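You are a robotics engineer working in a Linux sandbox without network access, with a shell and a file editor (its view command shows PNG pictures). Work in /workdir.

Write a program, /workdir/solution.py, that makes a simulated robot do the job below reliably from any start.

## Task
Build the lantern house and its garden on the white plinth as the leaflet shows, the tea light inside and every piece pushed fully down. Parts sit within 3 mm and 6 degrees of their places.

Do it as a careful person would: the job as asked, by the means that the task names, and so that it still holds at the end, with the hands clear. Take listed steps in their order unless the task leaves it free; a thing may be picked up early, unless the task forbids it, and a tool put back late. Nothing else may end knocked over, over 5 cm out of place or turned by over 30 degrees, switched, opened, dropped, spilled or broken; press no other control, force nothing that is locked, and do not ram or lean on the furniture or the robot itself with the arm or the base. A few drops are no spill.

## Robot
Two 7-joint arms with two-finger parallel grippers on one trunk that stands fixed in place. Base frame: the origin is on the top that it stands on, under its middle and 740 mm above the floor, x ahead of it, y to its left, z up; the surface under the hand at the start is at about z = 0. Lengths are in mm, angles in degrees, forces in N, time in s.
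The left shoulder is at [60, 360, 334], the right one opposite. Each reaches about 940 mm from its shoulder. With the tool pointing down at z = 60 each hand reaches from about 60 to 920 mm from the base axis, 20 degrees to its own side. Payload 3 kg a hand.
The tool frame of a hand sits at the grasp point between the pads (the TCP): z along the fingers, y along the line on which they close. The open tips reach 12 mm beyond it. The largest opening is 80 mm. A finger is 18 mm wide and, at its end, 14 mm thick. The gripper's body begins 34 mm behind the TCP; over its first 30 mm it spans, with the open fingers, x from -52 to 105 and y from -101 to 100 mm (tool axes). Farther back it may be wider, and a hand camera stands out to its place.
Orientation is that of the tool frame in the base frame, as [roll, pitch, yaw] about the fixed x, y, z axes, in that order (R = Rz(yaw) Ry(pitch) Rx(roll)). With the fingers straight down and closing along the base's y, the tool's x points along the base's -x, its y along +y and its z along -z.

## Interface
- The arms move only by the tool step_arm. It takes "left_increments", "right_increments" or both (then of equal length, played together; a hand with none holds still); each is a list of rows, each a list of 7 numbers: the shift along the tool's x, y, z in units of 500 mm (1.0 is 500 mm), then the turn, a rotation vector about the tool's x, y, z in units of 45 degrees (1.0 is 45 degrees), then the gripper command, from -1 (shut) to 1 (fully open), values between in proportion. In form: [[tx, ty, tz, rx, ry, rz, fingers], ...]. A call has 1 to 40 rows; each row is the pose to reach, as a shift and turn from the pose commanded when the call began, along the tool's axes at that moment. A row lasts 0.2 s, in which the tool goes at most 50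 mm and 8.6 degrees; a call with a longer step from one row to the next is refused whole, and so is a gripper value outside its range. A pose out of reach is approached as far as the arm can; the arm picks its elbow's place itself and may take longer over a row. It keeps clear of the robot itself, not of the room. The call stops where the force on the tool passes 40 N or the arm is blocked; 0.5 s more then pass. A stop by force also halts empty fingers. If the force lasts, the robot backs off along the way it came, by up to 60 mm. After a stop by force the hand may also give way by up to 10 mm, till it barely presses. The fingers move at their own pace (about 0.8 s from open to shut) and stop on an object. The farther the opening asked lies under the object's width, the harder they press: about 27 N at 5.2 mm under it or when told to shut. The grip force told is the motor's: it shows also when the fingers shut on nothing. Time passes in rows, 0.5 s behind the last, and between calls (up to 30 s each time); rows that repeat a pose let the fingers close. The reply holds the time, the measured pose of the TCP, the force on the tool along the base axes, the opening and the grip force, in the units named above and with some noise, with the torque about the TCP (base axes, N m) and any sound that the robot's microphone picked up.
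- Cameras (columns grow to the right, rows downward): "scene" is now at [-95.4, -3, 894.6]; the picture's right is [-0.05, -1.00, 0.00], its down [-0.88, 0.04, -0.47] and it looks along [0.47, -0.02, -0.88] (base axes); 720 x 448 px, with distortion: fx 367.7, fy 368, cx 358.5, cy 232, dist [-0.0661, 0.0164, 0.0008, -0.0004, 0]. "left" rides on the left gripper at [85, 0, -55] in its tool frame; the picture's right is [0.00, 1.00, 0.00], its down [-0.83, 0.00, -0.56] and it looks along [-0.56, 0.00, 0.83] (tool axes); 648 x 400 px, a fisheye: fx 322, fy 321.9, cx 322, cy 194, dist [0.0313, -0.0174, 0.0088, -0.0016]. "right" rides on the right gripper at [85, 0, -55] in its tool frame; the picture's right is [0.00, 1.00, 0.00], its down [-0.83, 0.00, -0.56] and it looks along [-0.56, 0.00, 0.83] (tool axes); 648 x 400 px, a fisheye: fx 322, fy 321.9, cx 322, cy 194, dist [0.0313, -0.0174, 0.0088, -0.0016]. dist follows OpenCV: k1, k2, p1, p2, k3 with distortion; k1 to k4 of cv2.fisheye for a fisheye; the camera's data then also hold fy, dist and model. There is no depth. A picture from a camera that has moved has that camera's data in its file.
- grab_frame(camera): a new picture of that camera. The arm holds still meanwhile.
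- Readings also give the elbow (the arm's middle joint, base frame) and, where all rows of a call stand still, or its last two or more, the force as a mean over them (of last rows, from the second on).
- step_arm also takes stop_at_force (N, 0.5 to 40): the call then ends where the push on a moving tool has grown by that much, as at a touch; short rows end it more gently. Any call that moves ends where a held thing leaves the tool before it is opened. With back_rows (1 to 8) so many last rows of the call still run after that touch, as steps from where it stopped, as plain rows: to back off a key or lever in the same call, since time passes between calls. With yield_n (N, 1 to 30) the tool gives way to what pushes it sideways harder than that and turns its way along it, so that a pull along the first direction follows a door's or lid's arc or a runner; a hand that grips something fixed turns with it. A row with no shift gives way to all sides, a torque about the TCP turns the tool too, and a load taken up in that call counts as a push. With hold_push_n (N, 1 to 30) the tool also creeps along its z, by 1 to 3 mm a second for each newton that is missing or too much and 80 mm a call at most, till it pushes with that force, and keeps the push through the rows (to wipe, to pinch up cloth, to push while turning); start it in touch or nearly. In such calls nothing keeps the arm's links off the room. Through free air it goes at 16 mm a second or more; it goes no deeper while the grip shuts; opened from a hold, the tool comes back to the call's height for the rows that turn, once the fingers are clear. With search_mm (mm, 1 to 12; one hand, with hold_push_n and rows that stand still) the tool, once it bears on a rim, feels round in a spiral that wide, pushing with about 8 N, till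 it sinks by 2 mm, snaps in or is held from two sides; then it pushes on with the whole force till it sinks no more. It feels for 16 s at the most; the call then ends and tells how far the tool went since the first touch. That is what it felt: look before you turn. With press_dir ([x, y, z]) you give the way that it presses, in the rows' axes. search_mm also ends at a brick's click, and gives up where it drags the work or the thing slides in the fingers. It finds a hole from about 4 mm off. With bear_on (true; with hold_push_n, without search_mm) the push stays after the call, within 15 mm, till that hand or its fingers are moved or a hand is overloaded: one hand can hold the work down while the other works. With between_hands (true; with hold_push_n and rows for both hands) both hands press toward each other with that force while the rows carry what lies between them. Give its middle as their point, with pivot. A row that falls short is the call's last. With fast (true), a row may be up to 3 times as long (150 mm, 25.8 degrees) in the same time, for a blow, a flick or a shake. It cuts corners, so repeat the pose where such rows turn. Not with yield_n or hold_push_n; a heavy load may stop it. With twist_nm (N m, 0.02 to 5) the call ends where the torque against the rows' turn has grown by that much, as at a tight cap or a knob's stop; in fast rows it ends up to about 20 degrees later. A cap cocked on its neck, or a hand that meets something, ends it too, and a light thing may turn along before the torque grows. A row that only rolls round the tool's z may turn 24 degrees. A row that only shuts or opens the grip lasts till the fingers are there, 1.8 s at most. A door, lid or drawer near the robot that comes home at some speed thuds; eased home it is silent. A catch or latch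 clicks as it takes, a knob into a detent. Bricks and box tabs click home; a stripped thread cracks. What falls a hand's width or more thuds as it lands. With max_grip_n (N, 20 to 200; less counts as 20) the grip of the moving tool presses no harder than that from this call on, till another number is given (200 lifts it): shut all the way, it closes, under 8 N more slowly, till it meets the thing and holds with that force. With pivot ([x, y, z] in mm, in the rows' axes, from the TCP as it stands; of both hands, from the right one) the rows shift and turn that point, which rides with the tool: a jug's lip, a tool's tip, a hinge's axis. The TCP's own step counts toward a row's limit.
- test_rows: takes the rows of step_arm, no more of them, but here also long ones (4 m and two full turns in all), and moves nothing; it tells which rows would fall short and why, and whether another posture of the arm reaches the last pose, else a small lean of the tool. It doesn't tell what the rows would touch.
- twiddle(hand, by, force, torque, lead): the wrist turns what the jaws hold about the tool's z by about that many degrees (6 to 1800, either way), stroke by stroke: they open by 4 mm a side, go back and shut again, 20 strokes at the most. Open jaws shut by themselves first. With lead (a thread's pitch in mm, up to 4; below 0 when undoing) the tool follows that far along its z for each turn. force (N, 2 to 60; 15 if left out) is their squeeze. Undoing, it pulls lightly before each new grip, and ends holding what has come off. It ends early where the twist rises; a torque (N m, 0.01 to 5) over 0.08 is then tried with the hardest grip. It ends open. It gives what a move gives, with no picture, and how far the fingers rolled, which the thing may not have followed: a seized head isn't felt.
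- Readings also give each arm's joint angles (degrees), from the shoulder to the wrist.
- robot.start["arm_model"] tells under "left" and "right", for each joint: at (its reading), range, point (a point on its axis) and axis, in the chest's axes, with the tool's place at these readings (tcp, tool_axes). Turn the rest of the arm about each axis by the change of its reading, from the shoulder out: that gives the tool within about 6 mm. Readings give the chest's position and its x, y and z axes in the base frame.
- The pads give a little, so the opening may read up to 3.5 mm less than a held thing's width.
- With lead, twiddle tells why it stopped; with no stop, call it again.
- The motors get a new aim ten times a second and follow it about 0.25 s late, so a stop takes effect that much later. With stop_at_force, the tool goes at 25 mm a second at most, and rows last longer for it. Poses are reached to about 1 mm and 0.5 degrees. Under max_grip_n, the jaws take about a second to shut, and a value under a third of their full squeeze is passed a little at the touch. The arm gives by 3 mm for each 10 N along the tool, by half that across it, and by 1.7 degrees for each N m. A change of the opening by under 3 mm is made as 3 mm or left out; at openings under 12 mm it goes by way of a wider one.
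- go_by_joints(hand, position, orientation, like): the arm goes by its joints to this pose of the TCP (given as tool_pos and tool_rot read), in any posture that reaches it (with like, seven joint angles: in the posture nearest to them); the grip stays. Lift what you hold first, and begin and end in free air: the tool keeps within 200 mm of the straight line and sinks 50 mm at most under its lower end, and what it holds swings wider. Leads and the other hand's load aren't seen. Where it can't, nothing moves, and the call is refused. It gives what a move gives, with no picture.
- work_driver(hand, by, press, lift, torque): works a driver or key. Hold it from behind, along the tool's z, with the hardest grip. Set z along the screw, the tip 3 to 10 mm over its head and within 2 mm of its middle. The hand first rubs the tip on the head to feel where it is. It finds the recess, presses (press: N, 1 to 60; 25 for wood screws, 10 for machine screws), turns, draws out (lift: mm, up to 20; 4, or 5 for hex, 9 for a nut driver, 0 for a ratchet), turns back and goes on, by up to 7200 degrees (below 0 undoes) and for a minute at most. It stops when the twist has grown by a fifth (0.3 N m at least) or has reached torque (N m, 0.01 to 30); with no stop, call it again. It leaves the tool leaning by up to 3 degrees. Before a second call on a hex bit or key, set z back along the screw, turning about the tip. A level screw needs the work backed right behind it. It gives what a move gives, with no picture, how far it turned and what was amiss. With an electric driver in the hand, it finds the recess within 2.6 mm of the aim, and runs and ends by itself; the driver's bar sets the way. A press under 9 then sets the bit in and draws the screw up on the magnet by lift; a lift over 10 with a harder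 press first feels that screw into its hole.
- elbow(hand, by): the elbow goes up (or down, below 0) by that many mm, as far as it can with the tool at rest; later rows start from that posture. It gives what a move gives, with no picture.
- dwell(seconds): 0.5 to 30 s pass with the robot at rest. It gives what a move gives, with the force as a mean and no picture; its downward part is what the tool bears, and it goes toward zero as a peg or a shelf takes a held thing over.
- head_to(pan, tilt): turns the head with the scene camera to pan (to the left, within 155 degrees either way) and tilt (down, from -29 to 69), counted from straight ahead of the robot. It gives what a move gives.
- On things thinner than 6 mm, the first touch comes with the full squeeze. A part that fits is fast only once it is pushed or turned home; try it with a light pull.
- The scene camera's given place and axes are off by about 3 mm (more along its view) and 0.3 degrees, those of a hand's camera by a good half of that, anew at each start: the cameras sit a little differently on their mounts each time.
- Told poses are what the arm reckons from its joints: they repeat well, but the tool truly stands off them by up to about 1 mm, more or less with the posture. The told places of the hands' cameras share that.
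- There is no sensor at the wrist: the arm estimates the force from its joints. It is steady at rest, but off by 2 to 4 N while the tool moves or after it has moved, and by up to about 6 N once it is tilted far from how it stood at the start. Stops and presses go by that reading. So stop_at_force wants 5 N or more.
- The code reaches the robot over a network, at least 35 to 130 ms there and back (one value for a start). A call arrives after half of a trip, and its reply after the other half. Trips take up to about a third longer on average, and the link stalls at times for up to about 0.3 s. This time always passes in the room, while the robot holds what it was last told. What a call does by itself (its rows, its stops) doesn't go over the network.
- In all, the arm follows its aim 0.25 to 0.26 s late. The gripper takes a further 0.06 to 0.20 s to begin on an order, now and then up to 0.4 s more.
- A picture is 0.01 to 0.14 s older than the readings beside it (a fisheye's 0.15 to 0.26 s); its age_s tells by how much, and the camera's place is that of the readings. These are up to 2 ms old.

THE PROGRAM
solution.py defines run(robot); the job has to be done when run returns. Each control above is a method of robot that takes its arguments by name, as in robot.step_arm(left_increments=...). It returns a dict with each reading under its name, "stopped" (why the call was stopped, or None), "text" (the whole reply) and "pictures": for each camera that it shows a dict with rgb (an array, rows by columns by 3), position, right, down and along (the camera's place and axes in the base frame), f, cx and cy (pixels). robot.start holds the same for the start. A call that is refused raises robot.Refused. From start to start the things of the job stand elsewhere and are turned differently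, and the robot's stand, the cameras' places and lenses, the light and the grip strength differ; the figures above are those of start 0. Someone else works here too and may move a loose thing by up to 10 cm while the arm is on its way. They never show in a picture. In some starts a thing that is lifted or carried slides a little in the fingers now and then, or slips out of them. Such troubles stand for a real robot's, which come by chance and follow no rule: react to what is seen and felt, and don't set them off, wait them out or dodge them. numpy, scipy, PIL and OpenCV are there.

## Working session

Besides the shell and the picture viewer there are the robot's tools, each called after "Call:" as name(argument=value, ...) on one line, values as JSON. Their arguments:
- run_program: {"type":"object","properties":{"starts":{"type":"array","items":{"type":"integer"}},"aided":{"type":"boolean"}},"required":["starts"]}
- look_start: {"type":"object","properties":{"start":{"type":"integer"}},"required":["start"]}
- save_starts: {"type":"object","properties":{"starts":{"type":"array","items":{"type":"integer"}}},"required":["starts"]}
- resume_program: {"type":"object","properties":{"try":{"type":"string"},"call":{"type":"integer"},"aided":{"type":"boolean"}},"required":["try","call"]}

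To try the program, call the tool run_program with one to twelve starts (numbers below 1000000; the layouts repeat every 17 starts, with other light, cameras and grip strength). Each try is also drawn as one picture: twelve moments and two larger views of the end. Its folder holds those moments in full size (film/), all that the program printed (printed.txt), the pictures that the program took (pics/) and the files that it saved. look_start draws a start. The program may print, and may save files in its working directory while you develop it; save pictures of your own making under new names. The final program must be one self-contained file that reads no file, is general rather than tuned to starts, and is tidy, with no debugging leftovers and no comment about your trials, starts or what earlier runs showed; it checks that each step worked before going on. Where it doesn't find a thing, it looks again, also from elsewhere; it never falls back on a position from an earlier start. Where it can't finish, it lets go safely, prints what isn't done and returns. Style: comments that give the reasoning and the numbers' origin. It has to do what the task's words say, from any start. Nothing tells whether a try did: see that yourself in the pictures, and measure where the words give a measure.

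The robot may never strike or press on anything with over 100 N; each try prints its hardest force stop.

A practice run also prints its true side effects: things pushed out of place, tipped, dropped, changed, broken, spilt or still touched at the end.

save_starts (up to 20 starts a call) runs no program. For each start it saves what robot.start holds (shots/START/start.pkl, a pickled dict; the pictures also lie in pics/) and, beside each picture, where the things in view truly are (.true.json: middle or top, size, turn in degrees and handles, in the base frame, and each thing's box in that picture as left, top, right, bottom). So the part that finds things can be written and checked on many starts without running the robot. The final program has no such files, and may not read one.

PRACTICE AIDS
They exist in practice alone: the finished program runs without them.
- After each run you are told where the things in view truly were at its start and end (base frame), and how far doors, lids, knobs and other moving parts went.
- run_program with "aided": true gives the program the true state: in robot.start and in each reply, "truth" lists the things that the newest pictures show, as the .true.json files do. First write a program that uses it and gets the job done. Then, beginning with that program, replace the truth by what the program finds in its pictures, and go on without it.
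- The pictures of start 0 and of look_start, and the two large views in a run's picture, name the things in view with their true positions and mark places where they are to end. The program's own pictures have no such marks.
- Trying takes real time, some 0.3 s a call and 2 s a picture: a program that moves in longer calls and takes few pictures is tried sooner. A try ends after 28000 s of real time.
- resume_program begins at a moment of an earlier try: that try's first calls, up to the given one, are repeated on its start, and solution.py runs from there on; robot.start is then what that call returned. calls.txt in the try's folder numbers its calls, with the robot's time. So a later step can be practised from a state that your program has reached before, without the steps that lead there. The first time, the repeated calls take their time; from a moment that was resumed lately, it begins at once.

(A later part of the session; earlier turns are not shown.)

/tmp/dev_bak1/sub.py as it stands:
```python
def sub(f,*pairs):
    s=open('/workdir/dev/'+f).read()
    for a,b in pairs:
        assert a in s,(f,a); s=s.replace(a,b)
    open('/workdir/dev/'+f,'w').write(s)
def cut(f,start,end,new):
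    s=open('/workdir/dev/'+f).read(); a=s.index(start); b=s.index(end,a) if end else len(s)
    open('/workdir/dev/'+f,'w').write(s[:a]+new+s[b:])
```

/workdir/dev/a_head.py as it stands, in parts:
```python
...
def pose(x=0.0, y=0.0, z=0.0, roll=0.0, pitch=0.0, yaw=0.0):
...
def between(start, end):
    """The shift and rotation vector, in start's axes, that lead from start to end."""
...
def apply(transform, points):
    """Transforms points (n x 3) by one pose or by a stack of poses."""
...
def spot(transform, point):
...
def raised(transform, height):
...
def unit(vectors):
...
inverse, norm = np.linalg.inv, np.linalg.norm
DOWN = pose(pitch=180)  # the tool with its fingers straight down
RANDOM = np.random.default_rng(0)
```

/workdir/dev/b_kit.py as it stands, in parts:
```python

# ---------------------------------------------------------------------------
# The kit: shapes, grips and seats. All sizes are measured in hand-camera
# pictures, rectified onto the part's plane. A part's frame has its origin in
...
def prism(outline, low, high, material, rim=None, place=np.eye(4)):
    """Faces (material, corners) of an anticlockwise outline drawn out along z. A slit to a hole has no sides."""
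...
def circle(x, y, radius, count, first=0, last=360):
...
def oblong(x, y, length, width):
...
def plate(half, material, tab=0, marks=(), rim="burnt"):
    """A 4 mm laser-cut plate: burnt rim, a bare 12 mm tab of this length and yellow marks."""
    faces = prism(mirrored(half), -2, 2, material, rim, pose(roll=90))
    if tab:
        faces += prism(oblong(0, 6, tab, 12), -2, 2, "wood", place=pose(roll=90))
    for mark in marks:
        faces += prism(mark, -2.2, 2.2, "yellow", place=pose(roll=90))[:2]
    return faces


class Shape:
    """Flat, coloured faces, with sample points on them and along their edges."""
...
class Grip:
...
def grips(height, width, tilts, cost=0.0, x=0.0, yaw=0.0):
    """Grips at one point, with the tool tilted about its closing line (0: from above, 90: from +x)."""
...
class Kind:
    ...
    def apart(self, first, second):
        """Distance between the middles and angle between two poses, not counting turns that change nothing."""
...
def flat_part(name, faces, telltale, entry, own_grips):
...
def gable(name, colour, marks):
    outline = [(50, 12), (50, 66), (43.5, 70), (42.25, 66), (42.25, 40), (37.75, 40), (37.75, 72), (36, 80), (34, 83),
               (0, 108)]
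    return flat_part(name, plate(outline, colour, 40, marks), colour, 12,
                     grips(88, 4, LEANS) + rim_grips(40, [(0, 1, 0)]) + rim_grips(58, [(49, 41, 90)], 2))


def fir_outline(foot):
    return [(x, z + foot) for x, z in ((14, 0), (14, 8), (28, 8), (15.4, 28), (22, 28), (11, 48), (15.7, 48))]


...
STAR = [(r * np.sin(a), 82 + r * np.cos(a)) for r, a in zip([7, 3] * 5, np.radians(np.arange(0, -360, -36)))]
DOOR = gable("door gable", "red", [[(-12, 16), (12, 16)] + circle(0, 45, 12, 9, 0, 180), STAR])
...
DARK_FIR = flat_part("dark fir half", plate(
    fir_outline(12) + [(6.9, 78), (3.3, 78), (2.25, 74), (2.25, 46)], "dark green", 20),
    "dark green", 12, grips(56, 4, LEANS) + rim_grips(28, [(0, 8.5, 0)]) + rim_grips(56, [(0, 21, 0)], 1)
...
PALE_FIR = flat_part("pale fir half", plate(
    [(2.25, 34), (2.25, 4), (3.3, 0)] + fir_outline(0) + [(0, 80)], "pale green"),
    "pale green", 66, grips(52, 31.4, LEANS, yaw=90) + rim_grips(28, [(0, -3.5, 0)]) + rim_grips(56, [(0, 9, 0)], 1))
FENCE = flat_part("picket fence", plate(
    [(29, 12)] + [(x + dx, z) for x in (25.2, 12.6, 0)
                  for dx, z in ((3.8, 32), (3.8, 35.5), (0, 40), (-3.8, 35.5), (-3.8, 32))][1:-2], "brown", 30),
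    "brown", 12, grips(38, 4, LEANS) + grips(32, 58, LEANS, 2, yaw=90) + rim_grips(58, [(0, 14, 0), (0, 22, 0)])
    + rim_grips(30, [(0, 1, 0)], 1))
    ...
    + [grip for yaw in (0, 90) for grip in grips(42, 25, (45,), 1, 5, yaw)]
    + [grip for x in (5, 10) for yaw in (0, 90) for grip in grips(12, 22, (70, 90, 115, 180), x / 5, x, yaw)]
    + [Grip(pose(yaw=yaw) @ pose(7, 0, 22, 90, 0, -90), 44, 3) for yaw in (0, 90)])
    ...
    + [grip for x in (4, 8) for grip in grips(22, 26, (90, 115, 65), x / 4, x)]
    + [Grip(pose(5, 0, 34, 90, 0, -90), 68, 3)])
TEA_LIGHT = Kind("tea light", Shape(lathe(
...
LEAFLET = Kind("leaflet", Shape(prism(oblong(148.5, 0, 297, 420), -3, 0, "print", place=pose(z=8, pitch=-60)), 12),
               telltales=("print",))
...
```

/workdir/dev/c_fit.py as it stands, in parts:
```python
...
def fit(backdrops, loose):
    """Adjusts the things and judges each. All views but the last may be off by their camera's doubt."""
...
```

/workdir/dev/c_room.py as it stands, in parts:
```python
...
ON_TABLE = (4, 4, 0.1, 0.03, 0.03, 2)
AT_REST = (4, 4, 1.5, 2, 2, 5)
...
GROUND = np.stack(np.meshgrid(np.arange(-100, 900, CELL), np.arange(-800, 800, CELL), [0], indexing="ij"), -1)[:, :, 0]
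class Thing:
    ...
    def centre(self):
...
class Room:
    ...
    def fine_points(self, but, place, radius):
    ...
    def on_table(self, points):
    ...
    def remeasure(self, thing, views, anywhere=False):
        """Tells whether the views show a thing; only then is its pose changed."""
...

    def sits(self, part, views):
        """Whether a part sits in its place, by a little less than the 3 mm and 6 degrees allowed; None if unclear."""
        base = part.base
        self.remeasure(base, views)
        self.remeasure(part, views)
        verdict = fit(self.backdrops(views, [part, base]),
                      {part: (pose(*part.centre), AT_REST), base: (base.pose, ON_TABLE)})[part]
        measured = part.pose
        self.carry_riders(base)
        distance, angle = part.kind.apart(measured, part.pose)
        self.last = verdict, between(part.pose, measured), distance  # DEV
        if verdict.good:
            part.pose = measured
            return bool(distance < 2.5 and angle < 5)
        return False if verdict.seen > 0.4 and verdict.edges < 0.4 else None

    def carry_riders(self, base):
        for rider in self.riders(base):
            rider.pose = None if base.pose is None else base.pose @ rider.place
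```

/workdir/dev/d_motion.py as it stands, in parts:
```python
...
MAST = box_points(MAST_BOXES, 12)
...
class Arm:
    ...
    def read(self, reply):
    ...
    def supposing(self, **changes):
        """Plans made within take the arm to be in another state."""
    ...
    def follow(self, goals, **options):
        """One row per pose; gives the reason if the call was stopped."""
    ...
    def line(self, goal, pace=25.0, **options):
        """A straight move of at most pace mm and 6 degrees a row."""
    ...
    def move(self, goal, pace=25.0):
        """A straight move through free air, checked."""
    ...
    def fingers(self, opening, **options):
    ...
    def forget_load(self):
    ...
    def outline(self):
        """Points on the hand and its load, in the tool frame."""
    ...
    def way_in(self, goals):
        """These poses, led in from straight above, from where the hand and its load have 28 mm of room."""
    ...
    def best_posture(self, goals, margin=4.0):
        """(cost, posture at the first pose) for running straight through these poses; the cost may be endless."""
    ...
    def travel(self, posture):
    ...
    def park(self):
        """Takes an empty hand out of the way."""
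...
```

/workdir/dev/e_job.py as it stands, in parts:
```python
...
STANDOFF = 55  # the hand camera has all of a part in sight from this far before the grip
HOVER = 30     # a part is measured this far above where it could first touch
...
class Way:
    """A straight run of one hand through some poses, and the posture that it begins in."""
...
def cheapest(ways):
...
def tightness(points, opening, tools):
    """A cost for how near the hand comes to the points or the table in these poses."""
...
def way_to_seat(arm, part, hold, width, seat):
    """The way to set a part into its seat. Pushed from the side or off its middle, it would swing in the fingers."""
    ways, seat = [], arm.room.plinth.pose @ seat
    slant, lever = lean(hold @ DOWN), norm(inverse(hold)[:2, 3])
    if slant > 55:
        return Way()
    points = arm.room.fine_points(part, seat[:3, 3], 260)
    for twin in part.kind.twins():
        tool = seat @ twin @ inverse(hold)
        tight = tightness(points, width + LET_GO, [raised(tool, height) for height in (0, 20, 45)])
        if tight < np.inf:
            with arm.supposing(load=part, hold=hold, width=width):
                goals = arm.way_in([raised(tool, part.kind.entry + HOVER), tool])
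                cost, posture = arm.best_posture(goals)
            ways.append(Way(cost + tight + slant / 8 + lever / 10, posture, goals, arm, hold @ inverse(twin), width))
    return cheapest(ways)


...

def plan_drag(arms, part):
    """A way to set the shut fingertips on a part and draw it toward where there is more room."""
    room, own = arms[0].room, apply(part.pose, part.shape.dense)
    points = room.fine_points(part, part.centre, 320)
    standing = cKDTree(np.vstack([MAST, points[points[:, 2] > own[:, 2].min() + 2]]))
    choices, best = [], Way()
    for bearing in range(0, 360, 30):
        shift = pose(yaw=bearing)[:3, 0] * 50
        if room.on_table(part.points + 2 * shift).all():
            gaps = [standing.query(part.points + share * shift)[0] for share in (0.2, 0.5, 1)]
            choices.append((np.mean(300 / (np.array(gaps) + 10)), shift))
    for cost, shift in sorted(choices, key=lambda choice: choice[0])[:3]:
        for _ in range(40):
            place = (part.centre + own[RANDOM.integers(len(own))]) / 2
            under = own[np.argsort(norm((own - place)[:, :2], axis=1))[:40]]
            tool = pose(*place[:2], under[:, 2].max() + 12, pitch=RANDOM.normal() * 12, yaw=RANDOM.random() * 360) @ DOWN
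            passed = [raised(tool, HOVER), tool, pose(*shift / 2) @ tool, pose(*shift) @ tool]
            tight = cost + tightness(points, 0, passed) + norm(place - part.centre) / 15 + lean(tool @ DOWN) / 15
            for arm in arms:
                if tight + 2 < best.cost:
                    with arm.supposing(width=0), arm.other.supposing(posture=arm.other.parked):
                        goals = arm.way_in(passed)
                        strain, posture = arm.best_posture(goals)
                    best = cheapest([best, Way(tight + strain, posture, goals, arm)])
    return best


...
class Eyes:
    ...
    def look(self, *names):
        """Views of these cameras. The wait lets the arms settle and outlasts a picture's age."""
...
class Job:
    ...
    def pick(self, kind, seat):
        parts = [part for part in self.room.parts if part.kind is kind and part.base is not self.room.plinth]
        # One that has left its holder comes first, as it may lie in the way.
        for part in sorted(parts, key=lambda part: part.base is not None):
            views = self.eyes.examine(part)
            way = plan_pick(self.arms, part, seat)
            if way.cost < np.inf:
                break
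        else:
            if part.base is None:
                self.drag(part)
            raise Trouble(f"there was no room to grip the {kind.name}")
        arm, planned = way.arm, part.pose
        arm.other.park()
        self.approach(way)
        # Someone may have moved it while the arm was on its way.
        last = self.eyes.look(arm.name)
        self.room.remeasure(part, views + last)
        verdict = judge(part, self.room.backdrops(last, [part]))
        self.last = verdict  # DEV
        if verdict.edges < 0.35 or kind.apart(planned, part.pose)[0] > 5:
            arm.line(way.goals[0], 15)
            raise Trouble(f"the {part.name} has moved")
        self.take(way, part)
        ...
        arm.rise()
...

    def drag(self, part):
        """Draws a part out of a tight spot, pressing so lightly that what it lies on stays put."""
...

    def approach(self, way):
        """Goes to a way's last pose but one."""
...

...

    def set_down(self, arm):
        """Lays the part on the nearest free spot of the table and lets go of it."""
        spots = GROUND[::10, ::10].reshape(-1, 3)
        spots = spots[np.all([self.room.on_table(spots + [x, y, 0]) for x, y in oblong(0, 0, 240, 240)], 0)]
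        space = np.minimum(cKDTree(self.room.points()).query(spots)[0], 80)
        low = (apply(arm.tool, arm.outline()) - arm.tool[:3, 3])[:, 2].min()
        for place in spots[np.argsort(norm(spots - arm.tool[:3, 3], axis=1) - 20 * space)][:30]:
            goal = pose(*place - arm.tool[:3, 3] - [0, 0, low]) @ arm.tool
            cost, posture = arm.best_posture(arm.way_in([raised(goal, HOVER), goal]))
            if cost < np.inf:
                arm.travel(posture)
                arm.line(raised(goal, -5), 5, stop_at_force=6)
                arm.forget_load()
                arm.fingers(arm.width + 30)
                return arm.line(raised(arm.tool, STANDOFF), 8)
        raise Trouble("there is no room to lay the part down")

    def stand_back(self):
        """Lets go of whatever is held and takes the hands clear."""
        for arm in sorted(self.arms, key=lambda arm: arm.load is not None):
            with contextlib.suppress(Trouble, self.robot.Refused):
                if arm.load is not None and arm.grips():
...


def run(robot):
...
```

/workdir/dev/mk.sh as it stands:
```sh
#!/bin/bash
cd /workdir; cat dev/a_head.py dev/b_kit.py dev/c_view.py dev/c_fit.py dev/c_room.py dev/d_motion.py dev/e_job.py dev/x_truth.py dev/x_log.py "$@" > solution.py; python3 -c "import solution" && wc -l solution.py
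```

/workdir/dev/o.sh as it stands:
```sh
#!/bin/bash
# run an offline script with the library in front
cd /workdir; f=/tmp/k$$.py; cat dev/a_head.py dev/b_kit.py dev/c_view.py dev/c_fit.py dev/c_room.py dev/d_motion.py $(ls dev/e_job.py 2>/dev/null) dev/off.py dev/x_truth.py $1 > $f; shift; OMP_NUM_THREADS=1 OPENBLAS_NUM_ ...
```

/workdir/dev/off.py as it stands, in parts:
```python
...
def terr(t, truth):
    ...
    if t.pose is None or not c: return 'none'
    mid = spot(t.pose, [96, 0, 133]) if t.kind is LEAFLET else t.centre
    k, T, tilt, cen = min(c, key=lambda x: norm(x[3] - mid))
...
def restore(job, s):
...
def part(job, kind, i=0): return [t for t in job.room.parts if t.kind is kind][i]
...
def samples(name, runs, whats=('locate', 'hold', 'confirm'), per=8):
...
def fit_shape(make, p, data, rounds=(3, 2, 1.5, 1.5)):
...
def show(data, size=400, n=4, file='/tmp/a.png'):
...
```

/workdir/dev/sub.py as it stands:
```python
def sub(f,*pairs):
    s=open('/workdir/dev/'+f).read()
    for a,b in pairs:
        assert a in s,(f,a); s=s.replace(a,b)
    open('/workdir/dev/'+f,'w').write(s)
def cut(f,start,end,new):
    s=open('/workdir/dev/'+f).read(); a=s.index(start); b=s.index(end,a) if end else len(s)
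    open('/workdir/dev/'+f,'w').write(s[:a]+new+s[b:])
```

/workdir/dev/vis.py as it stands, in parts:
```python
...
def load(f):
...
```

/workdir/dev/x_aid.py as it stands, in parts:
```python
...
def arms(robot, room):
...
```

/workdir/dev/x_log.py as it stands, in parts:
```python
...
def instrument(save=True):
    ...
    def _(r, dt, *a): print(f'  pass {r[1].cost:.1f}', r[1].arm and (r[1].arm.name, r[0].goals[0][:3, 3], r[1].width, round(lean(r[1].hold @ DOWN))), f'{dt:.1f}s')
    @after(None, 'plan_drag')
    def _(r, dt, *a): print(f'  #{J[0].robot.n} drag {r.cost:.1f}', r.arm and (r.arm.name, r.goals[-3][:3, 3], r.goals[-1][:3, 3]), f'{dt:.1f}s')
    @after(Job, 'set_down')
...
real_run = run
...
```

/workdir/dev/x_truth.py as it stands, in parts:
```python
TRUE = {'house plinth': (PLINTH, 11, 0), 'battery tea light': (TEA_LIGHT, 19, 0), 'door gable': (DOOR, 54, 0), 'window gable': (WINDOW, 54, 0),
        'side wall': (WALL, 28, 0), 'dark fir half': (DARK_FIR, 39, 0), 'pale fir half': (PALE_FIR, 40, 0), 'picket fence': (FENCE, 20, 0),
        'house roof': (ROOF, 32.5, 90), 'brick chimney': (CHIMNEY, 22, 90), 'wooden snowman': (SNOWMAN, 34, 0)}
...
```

View /tmp/a.png

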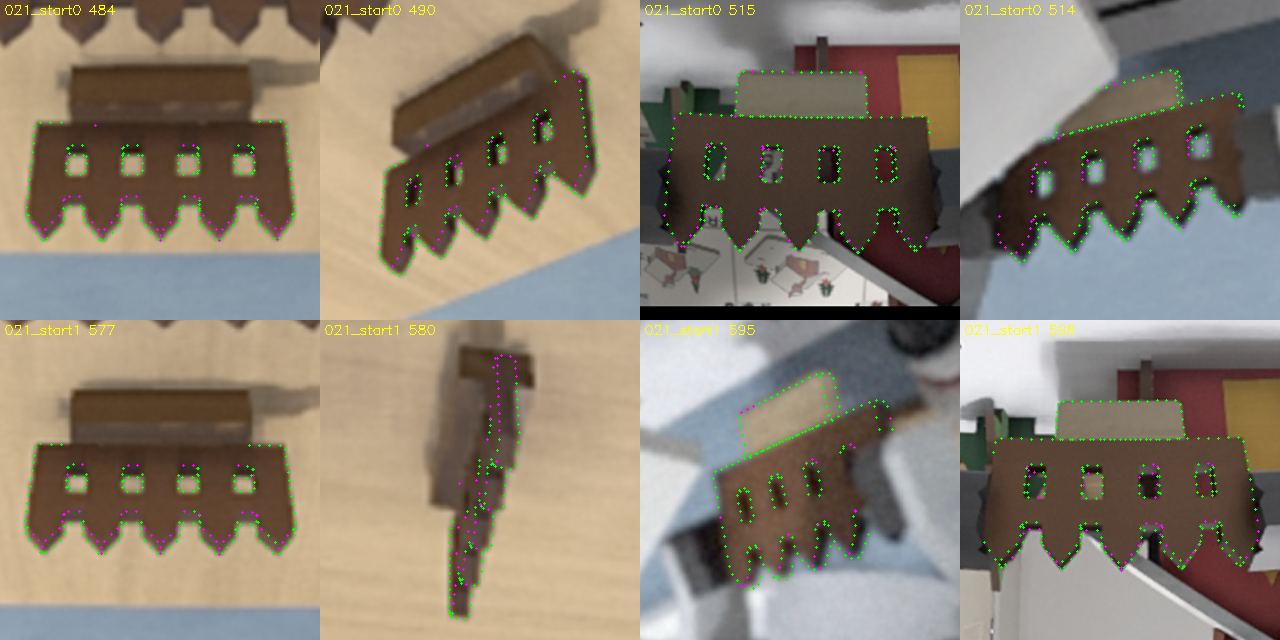

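```bash
cd /workdir && cat > /tmp/ed.py <<'EOF'
from sub import *
cut('b_kit.py','FENCE = flat_part(','    "brown", 12, grips(38','''# From each picket a slit leads the outline round the hole beside it.
FENCE = flat_part("picket fence", plate(
    [(29, 12)] + [(x + dx, z) for x in (25, 12.5) for dx, z in (
        (4, 37), (0, 42), (-4, 37), (-4, 33), (-4, 27), (-4, 19), (-8.5, 19), (-8.5, 27), (-4, 27), (-4, 33), (-8.5, 33))]
    + [(4, 37), (0, 42)], "brown", 30, rim="brown"),
''')
for f in ('off.py','x_log.py'):
    sub(f,("if t.kind is LEAFLET else t.centre","if t.kind is LEAFLET else mid_of(t)"))
open('/workdir/dev/x_truth.py','a').write('''def mid_of(t):
    h = [h for k, h, _ in TRUE.values() if k is t.kind]
    return spot(t.pose, [0, 0, h[0]]) if h else t.centre
''')
EOF
PYTHONPATH=dev python3 /tmp/ed.py; cat > /tmp/t.py <<'EOF'
R=['019_start[2379]','021*']
def tabf(tab,t0): return prism(oblong(0,(t0+12)/2,tab,12-t0),-2,2,'wood',place=pose(roll=90))
def fir(a,b,c,d,e,f,z1,z2,z3,o): return [(a,o),(a,z1+o),(b,z1+o),(c,z2+o),(d,z2+o),(e,z3+o),(f,z3+o)]
P=dict(a=14,b=28,c=15.4,d=22,e=11,f=15.7,z1=8,z2=28,z3=48)
for rim in ('burnt','brown'):
    data=samples('pale fir half',['021*'],per=12)
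    fit_shape(lambda s,h,m,mh,tip,**k: Shape(plate([(s,h),(s,mh),(m,0)]+fir(o=0,**k)+[(0,tip)],'pale green',rim=rim)),dict(s=2.25,h=34,m=3.3,mh=4,tip=80,**P),data)
show(data[:4],320,file='/tmp/b.png')
data=samples('dark fir half',R,per=6)
fit_shape(lambda s,h,m,mh,tip,g,tab,t0,**k: Shape(plate(fir(o=12,**k)+[(g,tip),(m,tip),(s,mh),(s,h)],'dark green')+tabf(tab,t0)),dict(s=2.25,h=46,m=3.3,mh=74,tip=78,g=6.9,tab=20,t0=0,**P),data)
for name,K,col,marks in (('door gable',DOOR,'red',lambda w,b,t: [[(-w, b), (w, b)] + circle(0, t, w, 9, 0, 180), STAR]),):
    data=samples(name,R,per=6)
    fit_shape(lambda W,z1,x2,z2,s,sb,z3,x4,z4,x5,z5,tip,tab,t0,w,b,t: Shape(plate([(W,12),(W,z1),(x2,z2),(40+s,z1),(40+s,sb),(40-s,sb),(40-s,z3),(x4,z4),(x5,z5),(0,tip)],col,marks=marks(w,b,t))+tabf(tab,t0)),dict(W=50,z1=66,x2=43.5,z2=70,s=2.25,sb=40,z3=72,x4=36,z4=80,x5=34,z5=83,tip=108,tab=40,t0=0,w=12,b=16,t=45),data)
EOF
dev/o.sh /tmp/t.py
```

```text
18 views; s 2.25->2.16(0.04), h 34->34.47(0.20), m 3.3->3.80(0.26), mh 4->4.28(0.63), tip 80->79.72(0.16), a 14->13.98(0.08), b 28->28.21(0.08), c 15.4->15.38(0.10), d 22->22.18(0.08), e 11->11.40(0.08), f 15.7->15.99(0.07), z1 8->7.95(0.12), z2 28->27.96(0.15), z3 48->48.03(0.16)
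  mean offs [ 0.19  0.25  0.07  0.04 -0.02  0.05] rms [0.31 0.36 0.3  0.14 0.1  0.23] edges 0.696
18 views; s 2.25->2.21(0.04), h 34->34.44(0.19), m 3.3->3.82(0.31), mh 4->3.99(0.63), tip 80->79.70(0.16), a 14->14.03(0.09), b 28->28.29(0.08), c 15.4->15.49(0.10), d 22->22.22(0.09), e 11->11.42(0.08), f 15.7->16.00(0.07), z1 8->7.92(0.12), z2 28->27.90(0.15), z3 48->47.98(0.16)
  mean offs [ 0.2   0.26  0.07  0.04 -0.01  0.03] rms [0.31 0.37 0.31 0.12 0.11 0.24] edges 0.716
36 views; s 2.25->2.16(0.03), h 46->45.94(0.15), m 3.3->3.51(0.10), mh 74->74.85(0.38), tip 78->77.95(0.11), g 6.9->7.12(0.08), tab 20->20.14(0.28), t0 0->1.22(0.18), a 14->14.43(0.10), b 28->28.15(0.08), c 15.4->16.28(0.12), d 22->22.29(0.08), e 11->11.88(0.10), f 15.7->16.29(0.08), z1 8->7.90(0.09), z2 28->28.06(0.12), z3 48->48.08(0.12)
  mean offs [-0.03 -0.09  0.03  0.02 -0.02  0.05] rms [0.44 0.41 0.28 0.15 0.14 0.19] edges 0.725
30 views; W 50->50.15(0.05), z1 66->65.49(0.20), x2 43.5->43.64(0.10), z2 70->70.33(0.16), s 2.25->2.14(0.04), sb 40->40.39(0.16), z3 72->65.10(0.93), x4 36->35.83(0.14), z4 80->81.66(0.42), x5 34->33.91(0.50), z5 83->83.96(0.40), tip 108->108.47(0.10), tab 40->39.85(0.39), t0 0->1.44(0.17), w 12->11.73(0.06), b 16->17.50(0.14), t 45->46.59(0.14)
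  mean offs [ 0.02 -0.19 -0.16 -0.06  0.02 -0.07] rms [0.46 0.53 0.32 0.19 0.14 0.29] edges 0.819
```

```bash
cd /workdir && cat > /tmp/ed.py <<'EOF'
from sub import *
sub('b_kit.py',('oblong(0, 6, tab, 12)','oblong(0, 6.5, tab, 11)'),('a bare 12 mm tab','a bare 11 mm tab'),
('''[(50, 12), (50, 66), (43.5, 70), (42.25, 66), (42.25, 40), (37.75, 40), (37.75, 72), (36, 80), (34, 83),
               (0, 108)]''','''[(50, 12), (50, 65.5), (43.6, 70.3), (42.15, 65.5), (42.15, 40.3), (37.85, 40.3), (37.85, 66),
               (35.8, 82.4), (0, 108.4)]'''),
('((14, 0), (14, 8), (28, 8), (15.4, 28), (22, 28), (11, 48), (15.7, 48))','((14, 0), (14, 8), (28.2, 8), (15.8, 28), (22.2, 28), (11.6, 48), (16.1, 48))'),
('[(6.9, 78), (3.3, 78), (2.25, 74), (2.25, 46)]','[(7.1, 78), (3.6, 78), (2.15, 74.5), (2.15, 46)]'),
('[(2.25, 34), (2.25, 4), (3.3, 0)]','[(2.15, 34.3), (2.15, 4), (3.7, 0)]'),
('grips(52, 31.4,','grips(52, 32,'))
cut('c_room.py','    def sits(','    def carry_riders','''    def sits(self, part, views):
        """Whether a part sits in its place, by a little less than the 3 mm and 6 degrees allowed; None if unclear."""
        base = part.base
        self.remeasure(base, views)
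        backdrops = self.backdrops(views, [part, base])

        def measure(doubt):
            return fit(backdrops, {part: (pose(*part.centre), doubt), base: (base.pose, ON_TABLE)})[part], part.pose

        # It is taken to stand upright and fully down, unless another pose fits clearly better.
        verdict, measured = measure(ON_TABLE)
        if verdict.edges < 0.75 and self.remeasure(part, views):
            free = measure(AT_REST)
            if free[0].edges > verdict.edges + 0.08:
                verdict, measured = free
        self.carry_riders(base)
        distance, angle = part.kind.apart(measured, part.pose)
        self.last = verdict, between(part.pose, measured), distance  # DEV
        if verdict.good:
            part.pose = measured
            return bool(distance < 2.5 and angle < 5)
        return False if verdict.seen > 0.4 and verdict.edges < 0.4 else None

''')
sub('e_job.py',('        self.room.remeasure(part, views + last)\n','        (self.room.sits if part.base else self.room.remeasure)(part, views + last)\n'))
EOF
PYTHONPATH=dev python3 /tmp/ed.py; tail -4 runs/021_start0/log.txt | cut -c1-250; cat > dev/x_resume.py <<'EOF'

def resumed(robot, run, n):
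    """A Job in the state saved at call n of a run."""
    import glob
    now, robot.start = robot.start, pickle.load(open(f'/workdir/runs/{run}/start.pkl', 'rb'))
    pickle.dump(robot.start, open('start.pkl', 'wb'))
    job = Job(robot); f = glob.glob(f'/workdir/runs/{run}/[sv]{n:04d}.pkl')[0]; s = pickle.load(open(f, 'rb'))
    restore(job, s.get('state', s)); robot.n = n
    for a in job.arms: a.read(now)
    return job
def finish(job):
    job.eyes.survey = lambda: None
    global Job; C = Job; Job = lambda robot: job
    real_run(job.robot)
EOF
cat > /tmp/x.py <<'EOF'

def experiment(robot):
    job = resumed(robot, '021_start1', 326); arm = job.arms[1]; arm.opening = 0
    def rep(tag): print(tag, arm.tool[:3, 3], arm.force, arm.reply['time'], [l for l in arm.reply['text'].split('\n') if 'stop' in l])
    rep('start'); start = raised(arm.tool, -30); print(arm.tool)
    arm.line(raised(start, -8), 3, stop_at_force=5); rep('touch')
    arm.follow([arm.tool] * 5, hold_push_n=5, press_dir=(-start[2, :3]).tolist()); rep('push')
    for i in range(5):
        arm.line(pose(10) @ arm.tool, 3, stop_at_force=8); rep('drag')
    arm.line(raised(arm.tool, 30), 8); job.eyes.look('right'); print(terr(job.room.parts[-2], robot.truth))
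EOF
dev/mk.sh dev/x_resume.py /tmp/x.py
```

```text
  hold picket fence [624, 625] [s0.98 c0.74 g0.51 e0.41] [  3.4   0.8  -0.   -0.8 -12.7  -0.4] w 57.6 TRUE d [-0.8  0.8  0. ] tilt 4 dyaw 1.1
    #631 step_arm ['stopped in row 12 (right hand): the force on the tool changed by as much as was asked; the commanded pose now ']
  #633 set down at [619.8  -0.  241.4] None
Stopped, as the picket fence is not to be made out in the fingers. Not done: picket fence, picket fence, snowman.
2125 solution.py
```

Call:
resume_program(try="021_start1", call=329, aided=true)

```text
start 1: the program ran to its end; ended at 618 s after 10 calls; force stops 1, the hardest at 40 N; side effects: none; picture: runs/022_start1/film.png
truly, at the start (base frame, mm): house plinth middle [293.0, -21.0, 11.0], turned 1.0 degrees; battery tea light middle [218.0, 243.0, 24.0], turned 114.0 degrees; door gable middle [440.0, 245.0, 62.0], turned -90.0 degrees; window gable middle [505.0, 245.0, 62.0], turned -90.0 degrees; side wall middle [310.0, 245.0, 36.0], turned -90.0 degrees; dark fir half middle [375.0, 375.0, 47.0], turned -90.0 degrees; pale fir half middle [440.0, -385.0, 48.0], turned -90.0 degrees; picket fence middle [310.0, -385.0, 28.0], turned -90.0 degrees; side wall middle [375.0, 245.0, 36.0], turned -90.0 degrees; dark fir half middle [440.0, 375.0, 47.0], turned -90.0 degrees; pale fir half middle [500.0, -385.0, 48.0], turned -90.0 degrees; picket fence middle [370.0, -385.0, 28.0], turned -90.0 degrees; house roof middle [440.0, -260.0, 41.0], turned -90.0 degrees; brick chimney middle [551.0, -341.0, 12.0], turned -122.0 degrees; wooden snowman middle [334.0, -150.0, 13.0], turned -21.0 degrees; house leaflet middle [630.0, -5.0, 133.0], turned -90.0 degrees
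truly, at the end (base frame, mm): house plinth middle [293.0, -21.0, 11.0], turned 1.0 degrees; door gable middle [294.0, -35.0, 60.0], turned -179.0 degrees; window gable middle [292.0, 37.0, 60.0], turned 1.0 degrees; side wall middle [333.0, 1.0, 46.0], turned -89.0 degrees; dark fir half middle [375.0, 375.0, 47.0], turned -90.0 degrees; pale fir half middle [440.0, -385.0, 48.0], turned -90.0 degrees; picket fence middle [310.0, -385.0, 28.0], turned -90.0 degrees; side wall middle [253.0, 0.0, 46.0], turned -89.0 degrees; dark fir half middle [440.0, 375.0, 47.0], turned -90.0 degrees; pale fir half middle [500.0, -385.0, 48.0], turned -90.0 degrees; picket fence middle [370.0, -385.0, 28.0], turned -90.0 degrees; house roof middle [293.0, 1.0, 103.0], turned -179.0 degrees; brick chimney middle [574.0, -343.0, 12.0], turned -121.0 degrees; wooden snowman middle [334.0, -150.0, 13.0], turned -21.0 degrees; parts board middle [380.0, -310.0, 10.0], turned -90.0 degrees; house leaflet middle [631.0, -5.0, 133.0], turned -90.0 degrees
TRUE d [-24.1   2.6   4.1] tilt 88
```

```bash
cd /workdir; cut -c1-330 runs/022*/log.txt
```

```text
start [ 555.4 -343.8   64.8] [ 0.3 -0.9  2.1] 604.1 []
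[[  -0.2   -1.     0.   555.4]
 [  -1.     0.2    0.2 -343.8]
 [  -0.2   -0.    -1.    64.8]
 [   0.     0.     0.     1. ]]
    #327 step_arm ['stopped in row 12 (right hand): the force on the tool changed by as much as was asked; the commanded pose now ']
touch [ 555.7 -343.5   36.2] [ 0.7 -1.3  0.2] 607.6 ["stopped in row 12 (right hand): the force on the tool changed by as much as was asked; the commanded pose now lies on the row's line, as far along as the tool got"]
push [ 556.  -343.7   36.2] [-1.2 -1.2  5. ] 609.1 []
    #329 step_arm ['stopped in row 3 (right hand): the force on the tool changed by as much as was asked; the commanded pose now l']
drag [ 560.7 -344.2   36.1] [ 0.2 -0.6  2.8] 610.3 ["stopped in row 3 (right hand): the force on the tool changed by as much as was asked; the commanded pose now lies on the row's line, as far along as the tool got"]
drag [ 570.3 -344.3   36.1] [-2.4 -1.9  6.1] 611.7 []
    #331 step_arm ['stopped in row 4 (right hand): the force on the tool changed by as much as was asked; the commanded pose now l']
drag [ 576.1 -343.9   36. ] [-0.5 -1.9  4. ] 613.1 ["stopped in row 4 (right hand): the force on the tool changed by as much as was asked; the commanded pose now lies on the row's line, as far along as the tool got"]
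    #332 step_arm ['stopped in row 3 (right hand): the force on the tool changed by as much as was asked; the commanded pose now l']
drag [ 579.5 -344.7   36.1] [ 0.5 -1.8  3.1] 614.2 ["stopped in row 3 (right hand): the force on the tool changed by as much as was asked; the commanded pose now lies on the row's line, as far along as the tool got"]
    #333 step_arm ['stopped in row 3 (right hand): the force on the tool passed its limit at 40 N (the readings are from after the']
drag [ 580.4 -344.1   36.2] [ 1.2 -1.6 -0.3] 615.2 ['stops so far: 1, the hardest at 40 N', 'stopped in row 3 (right hand): the force on the tool passed its limit at 40 N (the readings are from after the stop); the commanded pose is now the measured one']
TRUE d [-24.1   2.6   4.1] tilt 88
```

```bash
cd /workdir && cat > /tmp/ed.py <<'EOF'
from sub import *
cut('e_job.py','def plan_drag(','# ---------------------------------------------------------------------------\n# Looking','''def plan_shove(arms, part):
    """A way for the shut fingers to push a part by its edge toward where there is more room."""
    room, own = arms[0].room, apply(part.pose, part.shape.dense)
    points = room.fine_points(part, part.centre, 320)
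    standing = cKDTree(np.vstack([MAST, points[points[:, 2] > own[:, 2].min() + 3]]))
    choices, best = [], Way()
    for bearing in np.arange(0, 360, 20) + 20 * RANDOM.random():
        ahead = pose(yaw=bearing)[:3, 0]
        gaps = standing.query(own + np.arange(0, 61, 5)[:, None, None] * ahead)[0]
        # It may slide along what it touches now, but not run into anything more.
        touching = (gaps < 3).sum(1)
        last = np.argmax(np.r_[touching > 1.3 * touching[0] + 3, True]) - 1
        if last >= 3 and room.on_table(own + (5 * last + 50) * ahead).all():
            choices.append((np.mean(300 / (gaps[last] + 10)), bearing, 5 * last))
    for (cost, bearing, length), _ in itertools.product(sorted(choices)[:8], range(25)):
        aside = RANDOM.normal() * part.shape.radius / 4
        lane = pose(*part.centre[:2], yaw=bearing) @ pose(y=aside)
        local = apply(inverse(lane), own)
        rear = local[np.argsort(local[:, 0] + 100 * np.maximum(np.abs(local[:, 1]) - 6, 0))[:15]]
        # The shut tips end 12 mm past the TCP and reach up to 19 mm to its side.
        tool = lane @ pose(rear[0, 0] - 23, 0, rear[:, 2].min() + 14, 0, RANDOM.normal() * 8, RANDOM.random() * 360) @ DOWN
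        passed = [raised(tool, HOVER)] + [pose(*lane[:3, 0] * (length + 10) * share) @ tool for share in (0, 0.5, 1)]
        cost += (abs(aside) / 10 + tightness(points, 0, [raised(tool, -3) for tool in passed])
                 + tightness(own, 0, passed[:2]))
        for arm in arms:
            if cost + 2 < best.cost:
                with arm.supposing(width=0), arm.other.supposing(posture=arm.other.parked):
                    goals = arm.way_in(passed)
                    strain, posture = arm.best_posture(goals)
                best = cheapest([best, Way(cost + strain, posture, goals, arm)])
    return best


''')
cut('e_job.py','    def drag(self','    def approach(','''    def shove(self, part):
        """Pushes a part gently out of a tight spot."""
        way = plan_shove(self.arms, part)
        if way.cost < np.inf:
            arm, (above, start, _, end) = way.arm, way.goals[-4:]
            arm.other.park()
            arm.fingers(0)
            arm.travel(way.posture)
            arm.move(above, 15)
            arm.line(start, 4, stop_at_force=5)
            if apart(arm.tool, start)[0] < 3:
                arm.line(raised(end, arm.tool[2, 3] - start[2, 3]), 4, stop_at_force=5)
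                arm.line(pose(*3 * unit(start[:3, 3] - end[:3, 3])) @ arm.tool)
            arm.line(raised(arm.tool, HOVER), 8)

''')
sub('e_job.py',('self.drag(part)','self.shove(part)'),('if slant > 55:','if slant > (75 if lever < 12 else 55):'))
cut('e_job.py','    def set_down(','    def stand_back','''    def set_down(self, arm):
        """Lays the part on an open spot of the table and lets go of it."""
        room, part = self.room, arm.load
        spots = GROUND[::10, ::10].reshape(-1, 3)
        spots = spots[np.all([room.on_table(spots + [x, y, 0]) for x, y in oblong(0, 0, 240, 240)], 0)]
        space = np.minimum(cKDTree(room.points()[:, :2]).query(spots[:, :2])[0], 120)
        low, best = apply(DOWN, arm.outline())[:, 2].min(), Way()
        for cost, x, y in sorted(zip(norm(spots - arm.tool[:3, 3], axis=1) / 100 + (120 - space) / 8, *spots.T[:2]))[:150]:
            if cost + 1 < best.cost:
                goal = pose(x, y, -low, yaw=RANDOM.normal() * 60) @ DOWN
                goals = arm.way_in([raised(goal, HOVER), goal])
                strain, posture = arm.best_posture(goals)
                cost += strain + tightness(room.fine_points(part, goal[:3, 3], 260), 80, [raised(goal, 3)])
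                best = cheapest([best, Way(cost, posture, goals, arm)])
        self.approach(best)
        arm.line(raised(best.goals[-1], -5), 5, stop_at_force=5)
        arm.forget_load()
        arm.fingers(arm.width + 30)
        arm.line(raised(arm.tool, STANDOFF), 8)

''')
sub('b_kit.py',('''    + [grip for x in (5, 10) for yaw in (0, 90) for grip in grips(12, 22, (70, 90, 115, 180), x / 5, x, yaw)]''',
'''    + [grip for yaw in (0, 90) for grip in grips(39, 25, (70, 90), 1, 6, yaw)]
    + [grip for x in (5, 10) for yaw in (0, 90) for grip in grips(12, 22, (70, 90, 115, 180), x / 5, x, yaw)]'''),
('''    + [Grip(pose(5, 0, 34, 90, 0, -90), 68, 3)])''','''    + grips(46, 20, (70, 90, 110), 2, 5) + [Grip(pose(5, 0, 34, 90, 0, -90), 68, 3)])'''))
sub('x_log.py',("plan_drag","plan_shove"),("} drag {","} shove {"))
EOF
PYTHONPATH=dev python3 /tmp/ed.py; cat > /tmp/x.py <<'EOF'

def experiment(robot):
    finish(resumed(robot, '021_start1', 558))
EOF
dev/mk.sh dev/x_resume.py /tmp/x.py; cat > dev/L.sh <<'EOF'
#!/bin/bash
# L.sh run [from-regex] [n] : log without insertion rows
grep -v "^      #" /workdir/runs/$1/log.txt | sed -n "/${2:-.}/,\$p" | cut -c1-170 | head -${3:-60}
EOF
chmod +x dev/L.sh
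```

```text
2129 solution.py
```

Call:
resume_program(try="021_start1", call=558, aided=true)

```text
start 1: the program ran to its end; ended at 1437 s after 233 calls; force stops 1, the hardest at 40 N; side effects: none; picture: runs/023_start1/film.png
truly, at the start (base frame, mm): house plinth middle [293.0, -21.0, 11.0], turned 1.0 degrees; battery tea light middle [218.0, 243.0, 24.0], turned 114.0 degrees; door gable middle [440.0, 245.0, 62.0], turned -90.0 degrees; window gable middle [505.0, 245.0, 62.0], turned -90.0 degrees; side wall middle [310.0, 245.0, 36.0], turned -90.0 degrees; dark fir half middle [375.0, 375.0, 47.0], turned -90.0 degrees; pale fir half middle [440.0, -385.0, 48.0], turned -90.0 degrees; picket fence middle [310.0, -385.0, 28.0], turned -90.0 degrees; side wall middle [375.0, 245.0, 36.0], turned -90.0 degrees; dark fir half middle [440.0, 375.0, 47.0], turned -90.0 degrees; pale fir half middle [500.0, -385.0, 48.0], turned -90.0 degrees; picket fence middle [370.0, -385.0, 28.0], turned -90.0 degrees; house roof middle [440.0, -260.0, 41.0], turned -90.0 degrees; brick chimney middle [551.0, -341.0, 12.0], turned -122.0 degrees; wooden snowman middle [334.0, -150.0, 13.0], turned -21.0 degrees; house leaflet middle [630.0, -5.0, 133.0], turned -90.0 degrees
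truly, at the end (base frame, mm): house plinth middle [294.0, -21.0, 11.0], turned 1.0 degrees; door gable middle [294.0, -35.0, 60.0], turned -179.0 degrees; side wall middle [333.0, 1.0, 46.0], turned -89.0 degrees; dark fir half middle [395.0, 21.0, 45.0], turned 1.0 degrees; pale fir half middle [395.0, 20.0, 58.0], turned -89.0 degrees; picket fence middle [343.0, -88.0, 26.0], turned -179.0 degrees; side wall middle [253.0, 0.0, 46.0], turned -89.0 degrees; dark fir half middle [191.0, 17.0, 45.0], turned -179.0 degrees; pale fir half middle [191.0, 16.0, 58.0], turned -89.0 degrees; picket fence middle [247.0, -90.0, 26.0], turned -178.0 degrees; house roof middle [293.0, 1.0, 103.0], turned -179.0 degrees; brick chimney middle [293.0, 0.0, 134.0], turned -179.0 degrees; wooden snowman middle [399.0, -54.0, 42.0], turned -118.0 degrees; parts board middle [380.0, -310.0, 10.0], turned -90.0 degrees; parts board middle [381.0, 300.0, 10.0], turned -90.0 degrees
The lantern house and its garden are built.
```

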